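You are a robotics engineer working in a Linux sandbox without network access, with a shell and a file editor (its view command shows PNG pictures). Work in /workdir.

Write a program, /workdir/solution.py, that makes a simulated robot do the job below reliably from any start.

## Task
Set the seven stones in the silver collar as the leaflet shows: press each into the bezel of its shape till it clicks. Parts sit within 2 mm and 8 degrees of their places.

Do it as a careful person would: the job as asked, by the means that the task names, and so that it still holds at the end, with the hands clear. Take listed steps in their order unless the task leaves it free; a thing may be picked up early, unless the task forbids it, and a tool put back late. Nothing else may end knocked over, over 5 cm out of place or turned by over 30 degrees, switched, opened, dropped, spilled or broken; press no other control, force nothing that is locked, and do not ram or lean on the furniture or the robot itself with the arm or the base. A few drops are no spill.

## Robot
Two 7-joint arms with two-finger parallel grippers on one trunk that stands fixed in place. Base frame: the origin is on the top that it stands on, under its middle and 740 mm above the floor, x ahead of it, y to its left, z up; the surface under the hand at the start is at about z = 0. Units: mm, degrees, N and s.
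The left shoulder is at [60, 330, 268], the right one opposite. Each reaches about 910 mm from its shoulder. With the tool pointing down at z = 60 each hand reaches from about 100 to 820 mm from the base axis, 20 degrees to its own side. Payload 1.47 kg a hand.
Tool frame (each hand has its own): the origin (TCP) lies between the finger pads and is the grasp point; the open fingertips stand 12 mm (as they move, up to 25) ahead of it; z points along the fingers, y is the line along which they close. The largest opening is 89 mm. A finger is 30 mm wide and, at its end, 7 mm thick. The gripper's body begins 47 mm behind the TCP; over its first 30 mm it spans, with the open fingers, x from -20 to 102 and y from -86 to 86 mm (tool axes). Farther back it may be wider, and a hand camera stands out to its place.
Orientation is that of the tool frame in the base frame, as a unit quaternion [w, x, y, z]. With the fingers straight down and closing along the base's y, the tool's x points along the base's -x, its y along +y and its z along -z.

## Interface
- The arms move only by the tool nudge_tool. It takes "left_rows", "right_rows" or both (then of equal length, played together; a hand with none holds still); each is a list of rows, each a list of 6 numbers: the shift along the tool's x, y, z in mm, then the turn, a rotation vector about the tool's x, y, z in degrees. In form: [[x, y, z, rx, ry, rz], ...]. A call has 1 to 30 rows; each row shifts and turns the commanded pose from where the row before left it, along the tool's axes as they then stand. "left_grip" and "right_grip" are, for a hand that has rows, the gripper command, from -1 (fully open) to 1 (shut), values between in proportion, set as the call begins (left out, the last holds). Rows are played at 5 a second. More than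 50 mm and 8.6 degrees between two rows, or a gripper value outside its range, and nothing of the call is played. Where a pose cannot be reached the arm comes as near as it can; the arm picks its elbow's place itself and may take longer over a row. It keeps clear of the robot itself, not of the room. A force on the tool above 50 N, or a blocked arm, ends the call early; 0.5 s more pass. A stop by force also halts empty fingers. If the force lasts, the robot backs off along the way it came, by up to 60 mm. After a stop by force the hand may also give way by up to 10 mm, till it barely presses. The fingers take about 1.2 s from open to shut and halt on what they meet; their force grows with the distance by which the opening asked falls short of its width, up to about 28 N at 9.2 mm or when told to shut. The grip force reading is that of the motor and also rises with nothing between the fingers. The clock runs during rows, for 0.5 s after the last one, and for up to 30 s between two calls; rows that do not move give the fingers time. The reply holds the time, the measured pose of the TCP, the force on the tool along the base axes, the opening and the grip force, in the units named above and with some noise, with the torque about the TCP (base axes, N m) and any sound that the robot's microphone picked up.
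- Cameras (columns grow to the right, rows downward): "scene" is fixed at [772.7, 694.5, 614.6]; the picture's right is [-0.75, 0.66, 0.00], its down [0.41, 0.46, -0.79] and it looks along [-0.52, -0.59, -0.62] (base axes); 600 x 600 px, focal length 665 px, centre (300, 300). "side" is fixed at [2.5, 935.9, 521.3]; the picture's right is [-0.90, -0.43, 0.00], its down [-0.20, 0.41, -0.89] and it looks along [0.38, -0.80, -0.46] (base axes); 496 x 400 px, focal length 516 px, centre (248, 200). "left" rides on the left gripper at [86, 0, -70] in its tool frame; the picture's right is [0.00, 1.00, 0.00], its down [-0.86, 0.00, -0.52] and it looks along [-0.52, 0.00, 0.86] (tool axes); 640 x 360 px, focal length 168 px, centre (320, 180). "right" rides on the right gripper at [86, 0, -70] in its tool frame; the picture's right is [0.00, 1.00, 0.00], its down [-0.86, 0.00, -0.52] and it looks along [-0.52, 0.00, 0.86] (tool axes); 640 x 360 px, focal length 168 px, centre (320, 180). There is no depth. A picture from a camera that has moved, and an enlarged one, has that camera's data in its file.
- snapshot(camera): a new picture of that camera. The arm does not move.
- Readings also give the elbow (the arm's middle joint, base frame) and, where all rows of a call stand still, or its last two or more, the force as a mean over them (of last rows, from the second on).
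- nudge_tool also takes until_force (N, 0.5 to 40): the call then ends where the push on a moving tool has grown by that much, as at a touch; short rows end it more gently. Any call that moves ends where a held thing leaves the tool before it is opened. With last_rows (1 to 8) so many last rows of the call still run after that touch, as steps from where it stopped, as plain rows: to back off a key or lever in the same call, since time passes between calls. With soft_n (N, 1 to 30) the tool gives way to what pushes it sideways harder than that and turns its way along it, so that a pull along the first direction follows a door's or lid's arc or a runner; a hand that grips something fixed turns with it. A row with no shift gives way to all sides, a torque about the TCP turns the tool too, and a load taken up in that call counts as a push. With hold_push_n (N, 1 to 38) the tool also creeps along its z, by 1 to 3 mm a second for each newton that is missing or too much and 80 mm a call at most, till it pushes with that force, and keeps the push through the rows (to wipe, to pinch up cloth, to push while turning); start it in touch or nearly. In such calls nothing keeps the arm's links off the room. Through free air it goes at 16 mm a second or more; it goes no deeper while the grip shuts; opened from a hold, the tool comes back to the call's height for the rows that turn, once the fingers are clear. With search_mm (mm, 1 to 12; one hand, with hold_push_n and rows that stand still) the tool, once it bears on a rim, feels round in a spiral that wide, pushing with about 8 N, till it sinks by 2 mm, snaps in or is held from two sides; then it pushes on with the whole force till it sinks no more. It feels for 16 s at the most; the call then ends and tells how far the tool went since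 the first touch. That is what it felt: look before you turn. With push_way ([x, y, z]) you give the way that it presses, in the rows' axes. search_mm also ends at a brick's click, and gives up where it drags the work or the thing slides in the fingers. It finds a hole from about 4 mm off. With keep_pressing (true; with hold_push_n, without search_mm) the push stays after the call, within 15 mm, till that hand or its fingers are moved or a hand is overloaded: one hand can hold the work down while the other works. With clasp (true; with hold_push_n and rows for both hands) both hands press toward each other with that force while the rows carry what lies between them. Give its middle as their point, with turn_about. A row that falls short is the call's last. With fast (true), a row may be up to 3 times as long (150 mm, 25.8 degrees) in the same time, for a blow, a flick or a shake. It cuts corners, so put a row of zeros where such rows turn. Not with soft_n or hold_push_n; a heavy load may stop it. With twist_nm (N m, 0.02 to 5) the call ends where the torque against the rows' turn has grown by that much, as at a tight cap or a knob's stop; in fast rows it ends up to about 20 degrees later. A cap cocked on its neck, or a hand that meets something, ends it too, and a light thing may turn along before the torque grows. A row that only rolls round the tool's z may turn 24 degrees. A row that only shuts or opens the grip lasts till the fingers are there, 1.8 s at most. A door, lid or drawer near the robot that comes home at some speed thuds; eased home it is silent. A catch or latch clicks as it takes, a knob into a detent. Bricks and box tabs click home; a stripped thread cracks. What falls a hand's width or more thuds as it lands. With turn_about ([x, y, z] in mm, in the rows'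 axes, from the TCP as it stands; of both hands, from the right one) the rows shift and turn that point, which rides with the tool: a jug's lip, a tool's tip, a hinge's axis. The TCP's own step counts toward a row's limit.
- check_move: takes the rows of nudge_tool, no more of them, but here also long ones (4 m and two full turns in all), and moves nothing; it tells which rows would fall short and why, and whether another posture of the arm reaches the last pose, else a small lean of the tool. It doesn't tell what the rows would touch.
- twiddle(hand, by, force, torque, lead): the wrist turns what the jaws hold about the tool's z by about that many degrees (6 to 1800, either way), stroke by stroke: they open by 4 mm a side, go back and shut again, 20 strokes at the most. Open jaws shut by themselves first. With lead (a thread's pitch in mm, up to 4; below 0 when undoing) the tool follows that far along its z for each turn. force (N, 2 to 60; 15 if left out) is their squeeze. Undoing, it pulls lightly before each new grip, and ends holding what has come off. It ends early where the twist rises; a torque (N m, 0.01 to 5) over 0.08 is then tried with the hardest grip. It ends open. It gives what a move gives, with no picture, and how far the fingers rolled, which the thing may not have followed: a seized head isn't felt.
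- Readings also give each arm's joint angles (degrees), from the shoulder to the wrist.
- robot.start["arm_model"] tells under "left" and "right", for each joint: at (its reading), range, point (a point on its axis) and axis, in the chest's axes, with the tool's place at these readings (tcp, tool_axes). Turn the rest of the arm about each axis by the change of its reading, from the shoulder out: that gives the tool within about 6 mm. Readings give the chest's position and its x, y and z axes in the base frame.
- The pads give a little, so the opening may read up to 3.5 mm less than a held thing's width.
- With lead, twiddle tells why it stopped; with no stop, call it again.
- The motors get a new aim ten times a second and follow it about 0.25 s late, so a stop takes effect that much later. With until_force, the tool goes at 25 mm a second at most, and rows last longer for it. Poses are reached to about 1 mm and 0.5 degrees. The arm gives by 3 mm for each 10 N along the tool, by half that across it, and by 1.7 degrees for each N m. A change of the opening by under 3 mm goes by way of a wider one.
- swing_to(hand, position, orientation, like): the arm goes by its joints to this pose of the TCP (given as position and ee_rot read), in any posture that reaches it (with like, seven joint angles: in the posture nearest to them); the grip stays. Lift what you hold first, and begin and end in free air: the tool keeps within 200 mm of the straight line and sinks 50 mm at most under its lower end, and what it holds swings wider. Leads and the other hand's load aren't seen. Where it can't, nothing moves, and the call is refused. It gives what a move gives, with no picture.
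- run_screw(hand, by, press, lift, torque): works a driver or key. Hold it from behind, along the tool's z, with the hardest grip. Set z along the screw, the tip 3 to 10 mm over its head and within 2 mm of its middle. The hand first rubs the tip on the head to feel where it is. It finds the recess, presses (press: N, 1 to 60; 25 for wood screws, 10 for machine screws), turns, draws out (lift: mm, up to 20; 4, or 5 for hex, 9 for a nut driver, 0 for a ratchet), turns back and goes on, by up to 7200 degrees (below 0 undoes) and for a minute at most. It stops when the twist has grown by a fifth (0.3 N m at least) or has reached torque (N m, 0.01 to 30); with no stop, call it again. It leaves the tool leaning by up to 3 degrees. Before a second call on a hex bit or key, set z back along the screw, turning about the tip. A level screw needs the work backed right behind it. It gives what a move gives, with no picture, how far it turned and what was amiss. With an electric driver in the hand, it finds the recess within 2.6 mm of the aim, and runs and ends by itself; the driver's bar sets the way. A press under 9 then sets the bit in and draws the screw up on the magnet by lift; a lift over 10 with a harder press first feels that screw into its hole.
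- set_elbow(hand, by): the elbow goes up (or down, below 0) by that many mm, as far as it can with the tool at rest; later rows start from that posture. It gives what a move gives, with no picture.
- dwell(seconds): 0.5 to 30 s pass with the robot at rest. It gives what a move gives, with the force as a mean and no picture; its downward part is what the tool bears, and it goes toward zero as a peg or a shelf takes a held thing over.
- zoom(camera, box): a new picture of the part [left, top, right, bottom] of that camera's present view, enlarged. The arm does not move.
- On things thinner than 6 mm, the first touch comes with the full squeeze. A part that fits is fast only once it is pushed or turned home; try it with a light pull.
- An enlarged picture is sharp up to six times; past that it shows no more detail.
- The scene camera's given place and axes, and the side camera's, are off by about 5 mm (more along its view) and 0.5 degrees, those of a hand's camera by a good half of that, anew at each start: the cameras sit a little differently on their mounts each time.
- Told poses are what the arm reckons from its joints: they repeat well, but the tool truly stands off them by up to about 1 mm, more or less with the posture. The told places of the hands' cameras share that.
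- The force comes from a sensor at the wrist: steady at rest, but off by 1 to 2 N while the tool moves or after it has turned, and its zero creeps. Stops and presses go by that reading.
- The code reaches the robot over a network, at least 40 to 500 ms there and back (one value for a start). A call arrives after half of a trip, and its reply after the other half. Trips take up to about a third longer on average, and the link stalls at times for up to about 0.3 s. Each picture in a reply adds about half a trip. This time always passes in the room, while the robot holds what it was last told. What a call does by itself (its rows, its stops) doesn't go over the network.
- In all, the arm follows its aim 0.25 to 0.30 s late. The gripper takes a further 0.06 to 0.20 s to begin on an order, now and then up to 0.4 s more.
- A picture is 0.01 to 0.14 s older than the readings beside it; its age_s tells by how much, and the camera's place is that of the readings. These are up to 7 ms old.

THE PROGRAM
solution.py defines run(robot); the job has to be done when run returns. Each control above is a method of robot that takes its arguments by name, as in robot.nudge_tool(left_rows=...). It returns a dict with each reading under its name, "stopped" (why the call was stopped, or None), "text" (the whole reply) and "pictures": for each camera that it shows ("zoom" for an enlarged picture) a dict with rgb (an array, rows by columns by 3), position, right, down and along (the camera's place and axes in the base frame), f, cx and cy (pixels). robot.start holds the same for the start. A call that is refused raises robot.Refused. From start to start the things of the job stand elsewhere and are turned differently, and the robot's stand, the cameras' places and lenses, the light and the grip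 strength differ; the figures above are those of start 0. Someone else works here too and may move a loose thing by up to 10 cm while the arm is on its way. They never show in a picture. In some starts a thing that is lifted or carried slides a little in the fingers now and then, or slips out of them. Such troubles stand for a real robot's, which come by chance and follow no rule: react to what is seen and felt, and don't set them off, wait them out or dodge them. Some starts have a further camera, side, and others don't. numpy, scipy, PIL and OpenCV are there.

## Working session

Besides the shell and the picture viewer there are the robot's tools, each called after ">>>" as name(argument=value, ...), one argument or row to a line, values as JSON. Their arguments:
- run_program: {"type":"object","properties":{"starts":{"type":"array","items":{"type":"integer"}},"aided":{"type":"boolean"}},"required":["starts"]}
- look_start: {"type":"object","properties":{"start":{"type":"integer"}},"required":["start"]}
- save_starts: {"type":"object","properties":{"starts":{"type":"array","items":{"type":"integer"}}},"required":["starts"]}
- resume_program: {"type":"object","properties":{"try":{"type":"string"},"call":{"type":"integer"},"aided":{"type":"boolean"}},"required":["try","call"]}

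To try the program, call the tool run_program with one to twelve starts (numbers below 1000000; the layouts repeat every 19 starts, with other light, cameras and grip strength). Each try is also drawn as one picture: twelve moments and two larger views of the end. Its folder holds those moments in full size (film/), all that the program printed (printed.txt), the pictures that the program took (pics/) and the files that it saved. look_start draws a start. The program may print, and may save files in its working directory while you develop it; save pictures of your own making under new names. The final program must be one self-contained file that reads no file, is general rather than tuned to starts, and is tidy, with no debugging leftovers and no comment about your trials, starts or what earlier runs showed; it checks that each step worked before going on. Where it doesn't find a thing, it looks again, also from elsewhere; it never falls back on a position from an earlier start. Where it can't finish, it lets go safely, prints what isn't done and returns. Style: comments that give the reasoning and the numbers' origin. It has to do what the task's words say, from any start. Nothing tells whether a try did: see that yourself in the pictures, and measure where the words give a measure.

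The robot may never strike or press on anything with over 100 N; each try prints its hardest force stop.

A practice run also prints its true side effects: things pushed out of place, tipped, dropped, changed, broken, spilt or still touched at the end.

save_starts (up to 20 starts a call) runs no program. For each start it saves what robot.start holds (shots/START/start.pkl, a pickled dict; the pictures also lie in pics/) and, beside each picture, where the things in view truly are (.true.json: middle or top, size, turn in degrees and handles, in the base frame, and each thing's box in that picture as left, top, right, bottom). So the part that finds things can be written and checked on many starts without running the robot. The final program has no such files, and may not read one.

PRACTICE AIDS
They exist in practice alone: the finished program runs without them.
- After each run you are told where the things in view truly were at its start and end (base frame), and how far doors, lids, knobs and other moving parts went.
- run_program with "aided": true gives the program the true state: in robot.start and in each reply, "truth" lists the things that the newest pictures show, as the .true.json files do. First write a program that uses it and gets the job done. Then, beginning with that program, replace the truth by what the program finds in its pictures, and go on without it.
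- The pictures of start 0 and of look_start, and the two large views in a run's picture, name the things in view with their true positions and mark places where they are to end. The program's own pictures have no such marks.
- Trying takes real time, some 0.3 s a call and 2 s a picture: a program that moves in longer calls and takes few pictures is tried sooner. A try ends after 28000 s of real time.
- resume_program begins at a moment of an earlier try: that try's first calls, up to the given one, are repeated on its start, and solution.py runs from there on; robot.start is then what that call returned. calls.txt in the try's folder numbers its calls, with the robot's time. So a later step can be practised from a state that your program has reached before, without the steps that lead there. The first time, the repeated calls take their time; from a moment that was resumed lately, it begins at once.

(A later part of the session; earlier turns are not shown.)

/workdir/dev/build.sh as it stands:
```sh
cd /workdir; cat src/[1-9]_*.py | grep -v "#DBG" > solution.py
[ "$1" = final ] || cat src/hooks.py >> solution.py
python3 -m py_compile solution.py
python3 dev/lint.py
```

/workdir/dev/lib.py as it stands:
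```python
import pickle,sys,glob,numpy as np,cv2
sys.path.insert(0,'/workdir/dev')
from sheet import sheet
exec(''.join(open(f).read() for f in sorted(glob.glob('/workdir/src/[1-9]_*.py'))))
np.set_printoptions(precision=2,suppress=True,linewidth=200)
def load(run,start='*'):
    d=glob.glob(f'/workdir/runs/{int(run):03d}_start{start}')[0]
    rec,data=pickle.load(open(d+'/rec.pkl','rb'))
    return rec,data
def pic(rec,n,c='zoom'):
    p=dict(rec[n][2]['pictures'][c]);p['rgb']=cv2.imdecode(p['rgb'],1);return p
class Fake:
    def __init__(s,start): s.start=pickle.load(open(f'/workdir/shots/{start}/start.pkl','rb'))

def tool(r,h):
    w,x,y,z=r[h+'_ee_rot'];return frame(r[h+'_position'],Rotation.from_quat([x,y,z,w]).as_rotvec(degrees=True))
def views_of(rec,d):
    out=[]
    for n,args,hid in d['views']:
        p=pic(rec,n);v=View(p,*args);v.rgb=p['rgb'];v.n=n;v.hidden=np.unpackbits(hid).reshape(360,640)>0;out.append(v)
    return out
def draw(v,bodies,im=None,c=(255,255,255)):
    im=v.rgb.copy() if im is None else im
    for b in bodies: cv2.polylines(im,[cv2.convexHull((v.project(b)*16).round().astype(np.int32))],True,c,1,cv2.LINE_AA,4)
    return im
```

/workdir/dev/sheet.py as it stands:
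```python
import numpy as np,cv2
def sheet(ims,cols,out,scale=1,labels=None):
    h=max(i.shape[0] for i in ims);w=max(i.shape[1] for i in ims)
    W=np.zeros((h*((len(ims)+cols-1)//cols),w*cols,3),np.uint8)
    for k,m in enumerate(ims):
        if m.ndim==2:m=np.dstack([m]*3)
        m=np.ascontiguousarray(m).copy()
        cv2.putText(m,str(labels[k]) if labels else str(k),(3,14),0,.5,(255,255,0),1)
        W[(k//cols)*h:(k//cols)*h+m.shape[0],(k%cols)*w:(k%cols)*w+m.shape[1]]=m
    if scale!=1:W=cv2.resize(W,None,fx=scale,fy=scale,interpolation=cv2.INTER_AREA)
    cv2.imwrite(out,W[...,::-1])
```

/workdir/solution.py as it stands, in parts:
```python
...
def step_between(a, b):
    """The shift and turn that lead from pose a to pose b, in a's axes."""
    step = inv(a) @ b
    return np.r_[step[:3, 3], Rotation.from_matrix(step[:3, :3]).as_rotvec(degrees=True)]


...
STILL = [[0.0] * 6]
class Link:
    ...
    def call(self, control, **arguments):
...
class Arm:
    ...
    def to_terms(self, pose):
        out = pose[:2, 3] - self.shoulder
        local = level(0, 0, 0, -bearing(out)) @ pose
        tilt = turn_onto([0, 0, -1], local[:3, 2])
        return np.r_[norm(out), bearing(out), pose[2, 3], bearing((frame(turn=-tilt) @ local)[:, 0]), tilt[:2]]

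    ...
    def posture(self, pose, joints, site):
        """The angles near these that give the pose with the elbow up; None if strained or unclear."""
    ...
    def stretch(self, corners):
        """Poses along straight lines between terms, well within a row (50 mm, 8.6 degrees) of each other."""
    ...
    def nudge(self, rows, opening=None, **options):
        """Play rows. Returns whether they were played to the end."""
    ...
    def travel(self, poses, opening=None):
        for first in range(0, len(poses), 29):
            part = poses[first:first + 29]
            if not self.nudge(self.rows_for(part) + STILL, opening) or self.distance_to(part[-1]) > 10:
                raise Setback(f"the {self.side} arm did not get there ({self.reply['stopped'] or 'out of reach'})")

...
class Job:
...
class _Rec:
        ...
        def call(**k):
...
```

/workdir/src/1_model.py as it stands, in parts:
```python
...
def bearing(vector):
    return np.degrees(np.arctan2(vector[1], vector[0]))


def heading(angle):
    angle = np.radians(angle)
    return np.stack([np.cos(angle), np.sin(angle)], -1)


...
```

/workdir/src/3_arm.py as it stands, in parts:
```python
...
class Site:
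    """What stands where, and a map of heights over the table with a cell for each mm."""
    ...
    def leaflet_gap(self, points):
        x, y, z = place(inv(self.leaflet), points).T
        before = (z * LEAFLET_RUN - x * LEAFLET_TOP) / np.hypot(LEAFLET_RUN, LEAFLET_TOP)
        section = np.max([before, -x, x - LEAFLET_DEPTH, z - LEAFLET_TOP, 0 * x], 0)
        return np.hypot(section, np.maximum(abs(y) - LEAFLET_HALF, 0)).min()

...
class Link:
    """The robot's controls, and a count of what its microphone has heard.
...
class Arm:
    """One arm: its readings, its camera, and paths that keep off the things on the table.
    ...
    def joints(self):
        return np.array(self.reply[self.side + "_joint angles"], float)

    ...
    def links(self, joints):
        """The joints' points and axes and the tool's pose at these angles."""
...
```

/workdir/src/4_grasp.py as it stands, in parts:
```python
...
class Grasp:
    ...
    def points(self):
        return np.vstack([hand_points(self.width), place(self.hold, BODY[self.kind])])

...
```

```bash
cd /workdir/dev; cat > t23.py <<'E'
from lib import *
for st,ns in ((1005,(166,)),(1024,(367,))):
    rec,data=load(26,st)
    for n in ns: print(rec[n][2]['text'][:1500]);print()
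E
python3 t23.py; ls ../runs/026_start1005/film | head -20
```

```text
time: 218.1
left_position: [340.5, 330.4, 420.7]
left_ee_rot: [-0.002, 0.708, 0.707, -0.004]
left_ft_force: [-0.2, -0.1, 0.0]
left_ft_torque: [0.02, -0.02, 0.0]
left_grip_width: 88.8
left_grasp_force: 0.1
left_joint angles: [17.4, -34.9, -10.6, 115.3, -5.9, 99.6, 97.7]
left_elbow: [-56.8, 376.9, 537.9]
right_position: [730.8, -83.5, 36.0]
right_ee_rot: [0.001, 0.724, 0.69, 0.001]
right_ft_force: [0.1, -0.1, 0.2]
right_ft_torque: [0.03, 0.02, 0.0]
right_grip_width: 30.0
right_grasp_force: 0.1
right_joint angles: [10.5, 69.4, 24.9, 43.2, -24.7, 70.9, -59.0]
right_elbow: [341.9, -255.1, 327.1]
right joints allow a turn about the tool's z of: [250.0, -120.0]
the right forearm leant on something, up to 9 N
chest position: [0.1, -0.0, 268.2]
chest axes: [[1.0, 0.0, 0.0001], [0.0, 1.0, -0.0001], [-0.0001, 0.0001, 1.0]]

time: 471.3
left_position: [340.6, 330.1, 419.6]
left_ee_rot: [0.0, 0.71, 0.705, 0.001]
left_ft_force: [-0.1, -0.5, 0.0]
left_ft_torque: [0.09, -0.05, 0.01]
left_grip_width: 89.0
left_grasp_force: 0.1
left_joint angles: [4.2, -34.6, -2.5, 116.0, -1.5, 98.5, 91.5]
left_elbow: [-63.1, 341.0, 539.0]
right_position: [402.3, -250.8, 308.1]
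right_ee_rot: [-0.004, 0.922, -0.387, 0.003]
right_ft_force: [0.2, 0.0, 0.0]
right_ft_torque: [0.0, 0.03, 0.01]
right_grip_width: 88.3
right_grasp_force: 0.0
right_joint angles: [26.6, -25.9, -11.1, 128.2, -4.8, 76.8, 63.3]
right_elbow: [-9.2, -376.0, 553.9]
right joints allow a turn about the tool's z of: [120.0, -310.0]
the right forearm leant on something, up to 38 N
chest position: [0.1, -0.1, 268.0]
chest axes: [[1.0, 0.0, 0.0], [0.0, 1.0, 0.0], [0.0, 0.0, 1.0]]
hardest press of base, trunk or arm so far: 38 N
stops so far: 1
stopped in row 5 (right hand): the arm was blocked (forearm on something outside); the commanded pose is now the measured one

00_0s.png
01_30s.png
02_56s.png
03_81s.png
04_105s.png
05_135s.png
06_179s.png
07_225s.png
08_280s.png
09_350s.png
10_435s.png
11_528s.png
```

View /workdir/runs/026_start1024/film.png

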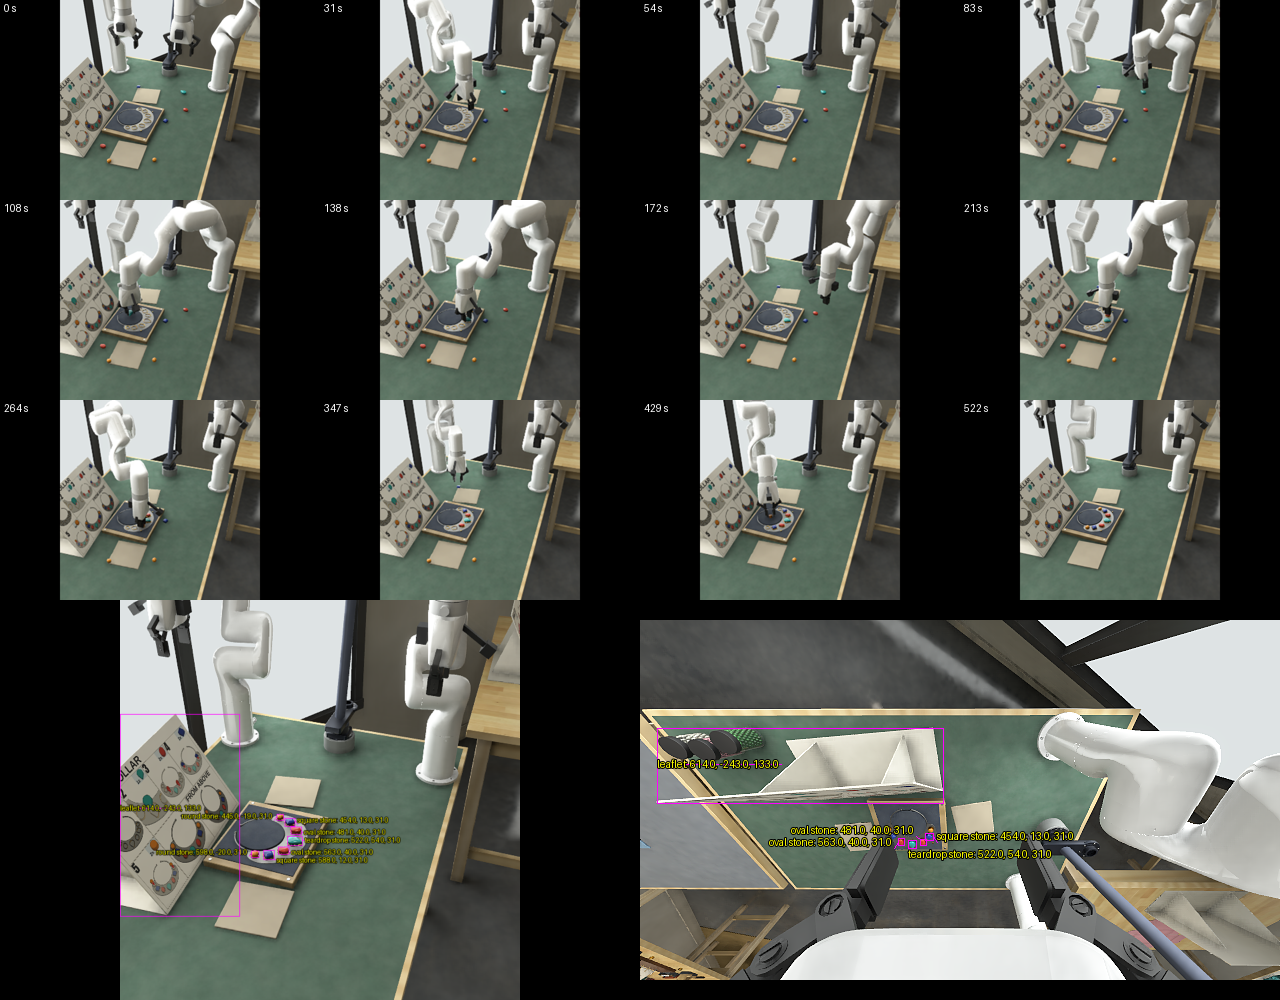

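```bash
cd /workdir; ls shots/17/pics shots/17 runs/026_start1024/pics | head -40; for f in runs/*/log.txt; do n=$(grep -c "'the [rl]': ''" $f); [ $n -gt 0 ] && echo $f $n && grep -m2 "'the [rl]': ''" $f | cut -c1-220; done
```

```text
runs/026_start1024/pics:
000_left.json
000_left.png
000_right.json
000_right.png
000_scene.json
000_scene.png
000_side.json
000_side.png
005_zoom.json
005_zoom.png
011_zoom.json
011_zoom.png
017_zoom.json
017_zoom.png
023_zoom.json
023_zoom.png
027_zoom.json
027_zoom.png
033_zoom.json
033_zoom.png
048_zoom.json
048_zoom.png
054_zoom.json
054_zoom.png
058_zoom.json
058_zoom.png
064_zoom.json
064_zoom.png
070_zoom.json
070_zoom.png
071_zoom.json
071_zoom.png
078_zoom.json
078_zoom.png
086_zoom.json
086_zoom.png
102_zoom.json
102_zoom.png
103_zoom.json
runs/010_start17/log.txt 2
[5 15s]    . nudge r 30 {'right_grip': -1.0} [402.4, -243.5, 383.5] F [-3.5, -0.5, -1.4] w 88.7 q [53, -27, -28, 114, -13, 91, -41] {'stopp': 'the arm was blocked; the commanded pose is now t', 'the r': '', 'harde': '41 
[6 16s]    . nudge r 25 {'right_grip': -1.0} [401.6, -249.4, 384.1] F [-4.0, -0.3, -1.1] w 88.7 q [51, -27, -27, 113, -13, 92, -35] {'stopp': 'the arm was blocked (forearm on something outsid', 'the r': '', 'harde': '42 
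runs/011_start17/log.txt 2
[24 45s]    . nudge r 30 {'right_grip': -1.0} [438.9, -253.4, 326.3] F [-4.5, -0.8, -1.5] w 88.7 q [-112, 28, 136, 119, -20, 82, 45] {'stopp': 'the arm was blocked (forearm on something outsid', 'the r': '', 'harde': '59
[26 47s]    . nudge r 11 {'right_grip': -1.0} [430.7, -261.2, 335.0] F [-4.5, -1.0, -1.1] w 88.7 q [-114, 30, 138, 119, -20, 84, 52] {'stopp': 'the arm was blocked (forearm on something outsid', 'the r': '', 'harde': '59
runs/017_start13/log.txt 2
[270 362s]    . nudge r 6  [419.6, 19.9, 75.1] F [-0.5, 0.3, 0.0] w 21.1 q [26, 56, 9, 66, 20, 104, 31] {'the r': ''}
[271 364s]    . nudge r 7 {'until_force': 5} [419.1, 19.4, 55.9] F [-0.1, 0.1, -0.3] w 21.1 q [26, 57, 9, 67, 20, 102, 30] {'the r': ''}
runs/022_start1005/log.txt 7
[165 212s]    . nudge r 12 {'until_force': 5} [732.3, -84.2, 38.8] F [0.0, 0.1, -0.1] w 30.0 q [10, 70, 28, 43, -28, 71, -58] {'the r': ''}
[166 214s]    . nudge r 4 {'until_force': 5} [732.5, -86.2, 33.3] F [0.0, -0.1, -0.2] w 30.0 q [10, 70, 27, 42, -28, 71, -58] {'the r': '', 'harde': '34 N'}
runs/023_start1005/log.txt 2
[161 210s]    . nudge r 11 {'until_force': 5} [731.1, -83.1, 38.0] F [-0.1, 0.1, 0.4] w 30.0 q [10, 69, 26, 43, -26, 71, -58] {'the r': ''}
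[162 211s]    . nudge r 4  [730.6, -82.8, 77.5] F [-0.1, -0.1, 0.0] w 30.0 q [10, 67, 27, 41, -25, 76, -59] {'the r': ''}
runs/023_start1024/log.txt 2
[166 215s]    . nudge r 12 {'until_force': 5} [729.0, -83.9, 36.4] F [0.1, 0.1, 0.0] w 29.4 q [9, 69, 28, 44, -27, 71, -58] {'the r': ''}
[167 216s]    . nudge r 4  [727.9, -83.3, 78.1] F [-0.1, 0.0, -0.2] w 29.4 q [10, 66, 28, 42, -26, 76, -59] {'the r': ''}
runs/023_start1043/log.txt 3
[8 19s]    . nudge r 30 {'right_grip': -1.0} [395.3, -256.8, 390.3] F [-3.6, -2.7, -3.5] w 88.9 q [41, -27, -20, 114, -9, 92, -17] {'stopp': 'the arm was blocked (forearm on something outsid', 'the r': '', 'harde': '41 N
[10 21s]    . set_e r 0 {'by': 150} [395.3, -256.9, 390.1] F [-3.4, -2.6, -3.5] w 88.9 q [41, -27, -20, 114, -9, 92, -17] {'right': 'row 1', 'the r': '', 'harde': '41 N', 'stops': 1}
runs/026_start1005/log.txt 2
[166 218s]    . nudge r 11 {'until_force': 5} [730.8, -83.5, 36.0] F [0.1, -0.1, 0.2] w 30.0 q [10, 69, 25, 43, -25, 71, -59] {'the r': ''}
[167 220s]    . nudge r 4  [729.8, -83.1, 78.3] F [0.1, 0.0, 0.1] w 30.0 q [11, 67, 25, 41, -24, 76, -60] {'the r': ''}
runs/026_start1024/log.txt 1
[367 471s]    . nudge r 10 {'right_grip': -1.0} [402.3, -250.8, 308.1] F [0.2, 0.0, 0.0] w 88.3 q [27, -26, -11, 128, -5, 77, 63] {'stopp': 'the arm was blocked (forearm on something outsid', 'the r': '', 'harde': '38 N'
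```

```bash
cd /workdir/dev; cat > t23.py <<'E'
from lib import *
class Rb: pass
for run,st in ((26,1005),(26,1024),(23,1043)):
    rec,data=load(run,st)
    R=Rb();R.start=dict(rec[0][2]);R.start['pictures']={c:pic(rec,0,c) for c in ('left','right')}
    a=Arm(Link(R),'right');d=[d for d in data if 'leaflet' in d][0];site=Site(d['collar'],d['leaflet'],[a.shoulder])
    print(st,site.leaflet[:3,3],bearing(site.leaflet[:,0]))
    for n,(name,k,r) in enumerate(rec):
        if not isinstance(r,dict) or name not in('nudge_tool','set_elbow','swing_to') or not('right_rows' in k or k.get('hand')=='right'): continue
        a.reply=r;points,axes,_=a.links(a.joints)
        gaps=[site.leaflet_gap(np.linspace(points[3] + out * axes[3], points[4], 30)) for out in (-55,0, 55)]
        ey=[(points[3]+out*axes[3])[1] for out in (-55,55)]
        across = heading(bearing(points[4, :2] - a.shoulder) + 90)
        if min(gaps)<82 or min(ey)<-405 or 'leant' in r['text'] or name!='nudge_tool': print(n,name[:5],a.joints.round(),np.round(gaps),np.round(ey),points[3].round(),round((points[3, :2] - a.shoulder) @ across),'TOUCH'*('leant' in r['text']))
E
python3 t23.py
```

```text
1005 [ 609.78 -144.47    0.  ] -85.06250000000001
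9 set_e [-24. -36.  14. 116.   8. 100.  79.] [428. 428. 427.] [-318. -212.] [ -56. -265.  535.] 73 
13 set_e [ 29.  30.  13.  96.  -8.  55. 119.] [224. 262. 291.] [-267. -184.] [ 222. -226.  495.] -23 
21 set_e [ 13.  23.  24. 108. -12.  51. -29.] [199. 227. 246.] [-319. -230.] [ 211. -274.  519.] -36 
25 set_e [ 23.  26.  13. 103.  -7.  52. -71.] [205. 235. 255.] [-297. -207.] [ 215. -252.  510.] -20 
157 set_e [  5.  54.  25.  68. -26.  50. -26.] [ 89. 116. 156.] [-332. -235.] [ 323. -283.  400.] -43 
164 nudge [ 11.  67.  26.  42. -24.  75. -59.] [ 60. 108. 154.] [-301. -207.] [ 339. -254.  338.] -21 
166 nudge [ 10.  69.  25.  43. -25.  71. -59.] [ 52. 100. 145.] [-303. -208.] [ 342. -255.  327.] -22 TOUCH
167 nudge [ 11.  67.  25.  41. -24.  76. -60.] [ 62. 111. 156.] [-300. -206.] [ 339. -253.  340.] -20 TOUCH
170 set_e [  9.  53.  20.  68. -20.  52. -69.] [100. 130. 169.] [-320. -221.] [ 318. -271.  405.] -33 
181 nudge [ 14.  66.  15.  41. -14.  74. -62.] [ 70. 117. 161.] [-295. -195.] [ 336. -245.  340.] -12 
183 nudge [ 14.  68.  15.  43. -15.  70. -62.] [ 62. 109. 152.] [-296. -195.] [ 339. -245.  329.] -14 
184 nudge [ 14.  68.  15.  44. -15.  69. -62.] [ 63. 109. 152.] [-295. -195.] [ 339. -245.  330.] -14 
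185 nudge [ 14.  68.  15.  44. -15.  69. -62.] [ 63. 109. 152.] [-295. -195.] [ 339. -245.  330.] -14 
186 nudge [ 15.  65.  15.  42. -15.  74. -62.] [ 73. 120. 164.] [-294. -195.] [ 335. -244.  345.] -13 
243 set_e [ 12. -40.  12. 149.   8.  70.  54.] [275. 275. 275.] [-401. -299.] [ -89. -350.  525.] 55 
311 nudge [16. 64. 10. 62. -8. 25. -5.] [ 77. 119. 141.] [-291. -190.] [ 332. -240.  350.] -17 
312 nudge [17. 66. 10. 59. -8. 26. -5.] [ 75. 118. 142.] [-289. -187.] [ 334. -238.  342.] -16 
313 nudge [17. 66. 10. 59. -8. 26. -5.] [ 74. 118. 142.] [-289. -187.] [ 334. -238.  342.] -16 
1024 [ 603.16 -139.61    0.  ] -85.25
13 set_e [ 22.  31.  22.  96. -14.  56. 122.] [205. 243. 277.] [-279. -198.] [ 232. -239.  494.] -39 
17 set_e [ 29.  26.  12. 103.  -7.  52.  80.] [224. 258. 281.] [-277. -194.] [ 205. -236.  510.] -19 
25 set_e [ 17.  26.  20. 103. -11.  53. -68.] [191. 221. 244.] [-307. -218.] [ 222. -262.  508.] -31 
33 set_e [-21. -36.  12. 116.   7.  99.  80.] [425. 425. 424.] [-328. -220.] [ -57. -274.  536.] 64 
173 set_e [-21. -36.  12. 116.   7.  99.  80.] [425. 425. 424.] [-328. -220.] [ -57. -274.  536.] 64 
180 nudge [  2.  55.  29.  68. -30.  52.  14.] [ 82. 106. 142.] [-341. -246.] [ 326. -293.  397.] -49 
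181 set_e [  5.  54.  25.  68. -25.  51.  12.] [ 88. 111. 150.] [-333. -236.] [ 323. -285.  401.] -42 
182 nudge [  2.  56.  30.  67. -32.  52. -24.] [ 82. 105. 144.] [-339. -245.] [ 327. -292.  395.] -51 
183 set_e [  6.  54.  24.  67. -25.  50. -27.] [ 89. 113. 153.] [-329. -232.] [ 322. -281.  400.] -40 
190 nudge [ 11.  66.  24.  43. -22.  74. -60.] [ 57. 104. 150.] [-302. -207.] [ 338. -255.  343.] -21 
192 nudge [ 11.  69.  23.  44. -23.  71. -59.] [ 46.  95. 140.] [-303. -206.] [ 342. -255.  329.] -21 
193 nudge [ 11.  68.  23.  46. -23.  69. -59.] [ 46.  94. 140.] [-305. -208.] [ 341. -256.  332.] -23 
194 nudge [ 11.  68.  23.  46. -23.  69. -59.] [ 46.  94. 140.] [-305. -208.] [ 341. -256.  332.] -23 
195 nudge [ 11.  65.  23.  45. -22.  73. -60.] [ 63. 106. 152.] [-303. -207.] [ 337. -255.  349.] -22 
198 set_e [ 17.  38.  21.  92. -17.  53. -45.] [164. 202. 235.] [-290. -202.] [ 264. -246.  468.] -41 
252 set_e [ 10. -40.  14. 149.  10.  71.  53.] [271. 271. 271.] [-394. -293.] [ -91. -344.  524.] 64 
254 set_e [ 29. -23.  24. 165.  15.  37.  27.] [273. 273. 273.] [-379. -311.] [ -10. -345.  557.] 48 
257 set_e [ 29. -23.  24. 165.  15.  37.  27.] [273. 273. 273.] [-379. -311.] [ -10. -345.  557.] 48 
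267 set_e [ 31. -26.  26. 170.  19.  34.  29.] [285. 285. 285.] [-387. -325.] [ -28. -356.  551.] 60 
273 set_e [ 50. -26.   3. 170.   1.  34.  41.] [271. 271. 271.] [-424. -357.] [   6. -391.  554.] 6 
366 nudge [ 38. -18. -17. 131.  -6.  66.  46.] [235. 235. 235.] [-420. -318.] [  35. -369.  562.] -29 
367 nudge [ 27. -26. -11. 128.  -5.  77.  63.] [299. 299. 299.] [-428. -323.] [  -8. -376.  554.] -31 TOUCH
369 nudge [ 12. -35.  -7. 116.  -4.  99.  96.] [427. 427. 427.] [-418. -309.] [ -61. -363.  538.] -37 
1043 [ 602.67 -147.03    0.  ] -84.87500000000001
7 set_e [  72.  -18.  -43.  123.  -13.   70. -145.] [251. 251. 251.] [-438. -346.] [  78. -392.  558.] -64 
8 nudge [ 41. -27. -20. 114.  -9.  92. -17.] [380. 381. 381.] [-451. -351.] [   5. -401.  552.] -60 TOUCH
10 set_e [ 41. -27. -20. 114.  -9.  92. -17.] [379. 380. 381.] [-451. -351.] [   5. -401.  552.] -60 TOUCH
11 nudge [ 54. -16.   5. 102.   1.  94.  -1.] [431. 437. 442.] [-382. -324.] [  38. -353.  564.] 8 TOUCH
13 nudge [ 14. -35.  -8. 116.  -5.  99.  96.] [425. 426. 426.] [-422. -313.] [ -62. -367.  537.] -43 
29 set_e [ 26.  22.  10. 108.  -5.  50. -34.] [216. 242. 259.] [-298. -209.] [ 197. -254.  521.] -15 
40 set_e [-16. -35.   9. 116.   5.  99.  83.] [426. 425. 425.] [-343. -234.] [ -58. -288.  538.] 47 
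120 set_e [-16. -35.   9. 116.   5.  99.  83.] [426. 426. 425.] [-342. -234.] [ -59. -288.  538.] 47 
128 nudge [  1.  56.  32.  67. -33.  52. -24.] [ 82. 107. 147.] [-342. -250.] [ 328. -296.  393.] -54 
129 set_e [ 15.  52.   9.  69.  -9.  47. -35.] [110. 144. 171.] [-304. -202.] [ 311. -253.  408.] -15 
134 nudge [ 15.  65.  13.  42. -12.  73. -62.] [ 73. 121. 165.] [-293. -193.] [ 335. -243.  343.] -11 
136 nudge [ 15.  68.  12.  44. -12.  70. -62.] [ 66. 113. 156.] [-294. -192.] [ 338. -243.  330.] -12 
137 nudge [ 15.  68.  12.  44. -12.  69. -62.] [ 65. 112. 155.] [-294. -192.] [ 338. -243.  329.] -12 
138 nudge [ 15.  68.  12.  44. -12.  69. -62.] [ 65. 112. 155.] [-294. -192.] [ 338. -243.  329.] -12 
139 nudge [ 15.  65.  13.  42. -12.  74. -62.] [ 74. 122. 166.] [-293. -192.] [ 334. -243.  344.] -11 
248 nudge [ 14. -40.  11. 149.   7.  71.  55.] [271. 271. 271.] [-408. -307.] [ -86. -357.  526.] 49 
249 set_e [ 14. -40.  10. 149.   7.  71.  55.] [272. 272. 272.] [-408. -307.] [ -87. -357.  525.] 48 
267 set_e [ 36. -27.  20. 170.  14.  35.  32.] [286. 286. 286.] [-401. -336.] [ -22. -368.  551.] 47 
317 nudge [17. 64. 10. 61. -8. 25. -5.] [ 78. 122. 144.] [-290. -188.] [ 332. -239.  349.] -16 
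318 nudge [16. 66. 11. 59. -8. 26. -6.] [ 73. 118. 142.] [-290. -189.] [ 334. -240.  342.] -17 
319 nudge [16. 66. 10. 59. -8. 26. -6.] [ 73. 118. 142.] [-290. -189.] [ 334. -240.  342.] -17 
```

```bash
cd /workdir; bash dev/build.sh; cat >> solution.py <<'E'
def _exp(robot):
    job=Job(robot);a=job.arms[1]
    class S:
        def leaflet_gap(s,p): return 1000
    def straighten(t):
        j=a.joints
        for _ in range(6):
            j=j.copy();j[2]=t;j=a.posture(a.pose,j,S())
        t0=a.reply['time'];p=a.pose;j0=a.joints
        a.reply=a.call("swing_to", hand=a.side, position=a.reply[a.side + "_position"],orientation=a.reply[a.side + "_ee_rot"],like=j.tolist())
        print(j0.round(),j.round(),a.joints.round(),round(a.reply['time']-t0,1),step_between(p,a.pose).round(1),a.reply['right_elbow'])
    straighten(0);print(a.reply['text'][-400:])
    straighten(20)
    a.travel(a.stretch([a.to_terms(a.pose),np.array([450,45,300,0,0,0])]));straighten(0)
    a.travel(a.stretch([a.to_terms(a.pose),np.array([450,45,100,90,0,0])]));straighten(0);straighten(-8);straighten(-12)
    a.travel(a.stretch([a.to_terms(a.pose),np.array([680,35,100,-30,0,0])]));straighten(0);straighten(-20)
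    a.travel(a.stretch([a.to_terms(a.pose),np.array([780,35,100,-30,0,-40])]));straighten(0);straighten(-20)
    a.travel(a.stretch([a.to_terms(a.pose),np.array([400,50,100,0,0,0])]));straighten(20)
    a.travel(a.stretch([a.to_terms(a.pose),np.array([268,50,60,0,0,0])]));straighten(25)
    a.travel(a.stretch([a.to_terms(a.pose),np.array([150,50,60,40,0,30])]));straighten(25);straighten(10)
    a.nudge(STILL*3);print(a.joints)
_run=_exp
E
```

```text
(no output)
```

>>> run_program(
  starts=[1043],
  aided=true,
)

```text
start 1043: the program ran to its end; ended at 39 s after 22 calls; force stops 0; side effects: none; picture: runs/027_start1043/film.png
truly, at the start (base frame, mm): teardrop stone middle [190.0, 146.0, 6.0], turned -20.0 degrees; oval stone middle [729.0, -83.0, 6.0], turned 177.0 degrees; oval stone middle [346.0, 204.0, 6.0], turned -16.0 degrees; square stone middle [467.0, 131.0, 6.0], turned -64.0 degrees; square stone middle [227.0, -122.0, 9.0], turned 57.0 degrees; round stone middle [727.0, 168.0, 6.0], turned 173.0 degrees; round stone middle [800.0, -13.0, 11.0], turned -88.0 degrees; leaflet middle [614.0, -243.0, 133.0], turned -175.0 degrees; silver collar middle [520.0, -13.0, 25.0], turned 180.0 degrees; beige stone mat middle [291.0, -44.0, 3.0], turned -170.0 degrees
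truly, at the end (base frame, mm): teardrop stone middle [190.0, 146.0, 6.0], turned -20.0 degrees; oval stone middle [729.0, -83.0, 6.0], turned 177.0 degrees; oval stone middle [346.0, 204.0, 6.0], turned -16.0 degrees; square stone middle [467.0, 131.0, 6.0], turned -64.0 degrees; square stone middle [192.0, -193.0, 6.0], turned 57.0 degrees; round stone middle [727.0, 168.0, 6.0], turned 173.0 degrees; round stone middle [800.0, -13.0, 11.0], turned -88.0 degrees; beige stone mat middle [291.0, -44.0, 3.0], turned -170.0 degrees; silver collar middle [520.0, -13.0, 25.0], turned 180.0 degrees
: [0.1, -0.2, 0.0]
right_ft_torque: [0.04, 0.0, 0.01]
right_grip_width: 88.9
right_grasp_force: 0.0
right_joint angles: [26.8, -12.5, -2.3, 123.5, -0.6, 69.2, -155.2]
right_elbow: [50.2, -336.9, 565.1]
chest position: [0.1, -0.1, 267.8]
chest axes: [[1.0, 0.0, 0.0], [0.0, 1.0, 0.0], [0.0, 0.0, 1.0]]
[  27.  -12.   -2.  124.   -1.   69. -155.] [   7.  -13.   16.  123.    3.   69. -159.] [   8.  -13.   15.  124.    3.   69. -159.] 1.2 [ 0.  -0.4  0.2 -0.   0.   0.1] [42.1, -319.0, 565.0]
[  7.  -7.  36. 111.   4.  74.  -3.] [ 45.  -6.   1. 112.  -0.  74.   0.] [ 43.  -6.   2. 112.  -0.  74.   0.] 1.7 [-0.1  0.2 -0.3 -0.1  0.1 -0.1] [74.9, -313.0, 565.0]
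[ 42.   7.   3. 131.  -0.  41. -90.] [ 45.   7.   0. 131.   0.  41. -90.] [ 42.   7.   3. 131.  -0.  41. -90.] 0.8 [ 0.   0.1 -0.  -0.   0.   0.1] [124.0, -268.0, 552.1]
[ 42.   7.   3. 131.  -0.  41. -90.] [ 52.   7.  -7. 131.   1.  41. -91.] [ 49.   7.  -4. 131.   1.  41. -90.] 1.0 [ 0. -0.  0.  0.  0. -0.] [121.1, -265.1, 551.9]
[ 49.   7.  -4. 131.   1.  41. -90.] [ 56.   7. -11. 131.   2.  41. -91.] [ 48.   7.  -4. 131.   1.  41. -90.] 0.9 [ 0. -0.  0.  0.  0. -0.] [121.1, -265.1, 551.9]
[ 49.  53. -25.  63.  21.  68.  20.] [35. 50. -1. 64.  1. 66. 30.] [35. 50.  0. 64. -0. 66. 30.] 1.4 [-0.3 -0.4 -0.9 -0.2  0.1  0.2] [272.0, -181.1, 415.1]
[35. 50.  0. 64. -0. 66. 30.] [ 44.  51. -16.  63.  13.  67.  24.] [ 44.  51. -15.  63.  12.  67.  25.] 1.1 [-0.4 -0.3 -0.2  0.  -0.2 -0.1] [258.1, -159.9, 412.0]
[42. 51. -7. 82. 20.  8. 16.] [39. 50. -4. 82. 12.  7. 21.] [40. 50. -5. 82. 13.  7. 21.] 1.0 [ 0.3  0.2  0.  -0.1  0.1  0.1] [262.2, -168.0, 414.8]
[40. 50. -5. 82. 13.  7. 21.] [ 44.  51. -10.  82.  26.   8.  12.] [44. 51. -9. 82. 25.  8. 12.] 1.1 [ 0.4 -0.2 -0.3  0.3 -0.1 -0. ] [255.1, -157.0, 412.9]
[ 61.  -1. -11. 142.  -1.  39.   1.] [ 34.  -1.  16. 142.   0.  39.   0.] [ 61.  -1. -11. 142.  -1.  39.   1.] 1.4 [ 0.5  0.3 -0.1  0.   0.  -0. ] [91.0, -294.0, 562.0]
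[ 58. -20.  -9. 169.  -6.  31.   5.] [ 34. -21.  20. 169.  13.  31.  -9.] [ 33. -21.  20. 169.  13.  31.  -9.] 1.4 [ 0.3 -0.3  0.1 -0.  -0.   0.1] [2.0, -345.9, 560.0]
[ 38. -18.  14. 166.   4.  61. -44.] [ 29. -19.  22. 166.   8.  62. -47.] [ 30. -19.  21. 166.   7.  62. -46.] 1.0 [ 0.1  0.1 -0.2 -0.2  0.  -0. ] [8.9, -338.0, 561.1]
[ 30. -19.  21. 166.   7.  62. -46.] [ 41. -18.   9. 166.   3.  61. -43.] [ 39. -18.  11. 166.   4.  61. -43.] 1.1 [-0.2 -0.1  0.3  0.  -0.   0.1] [20.9, -348.8, 562.9]
[ 39.3 -18.1  11.5 166.2   3.8  61.4 -43.3]
```

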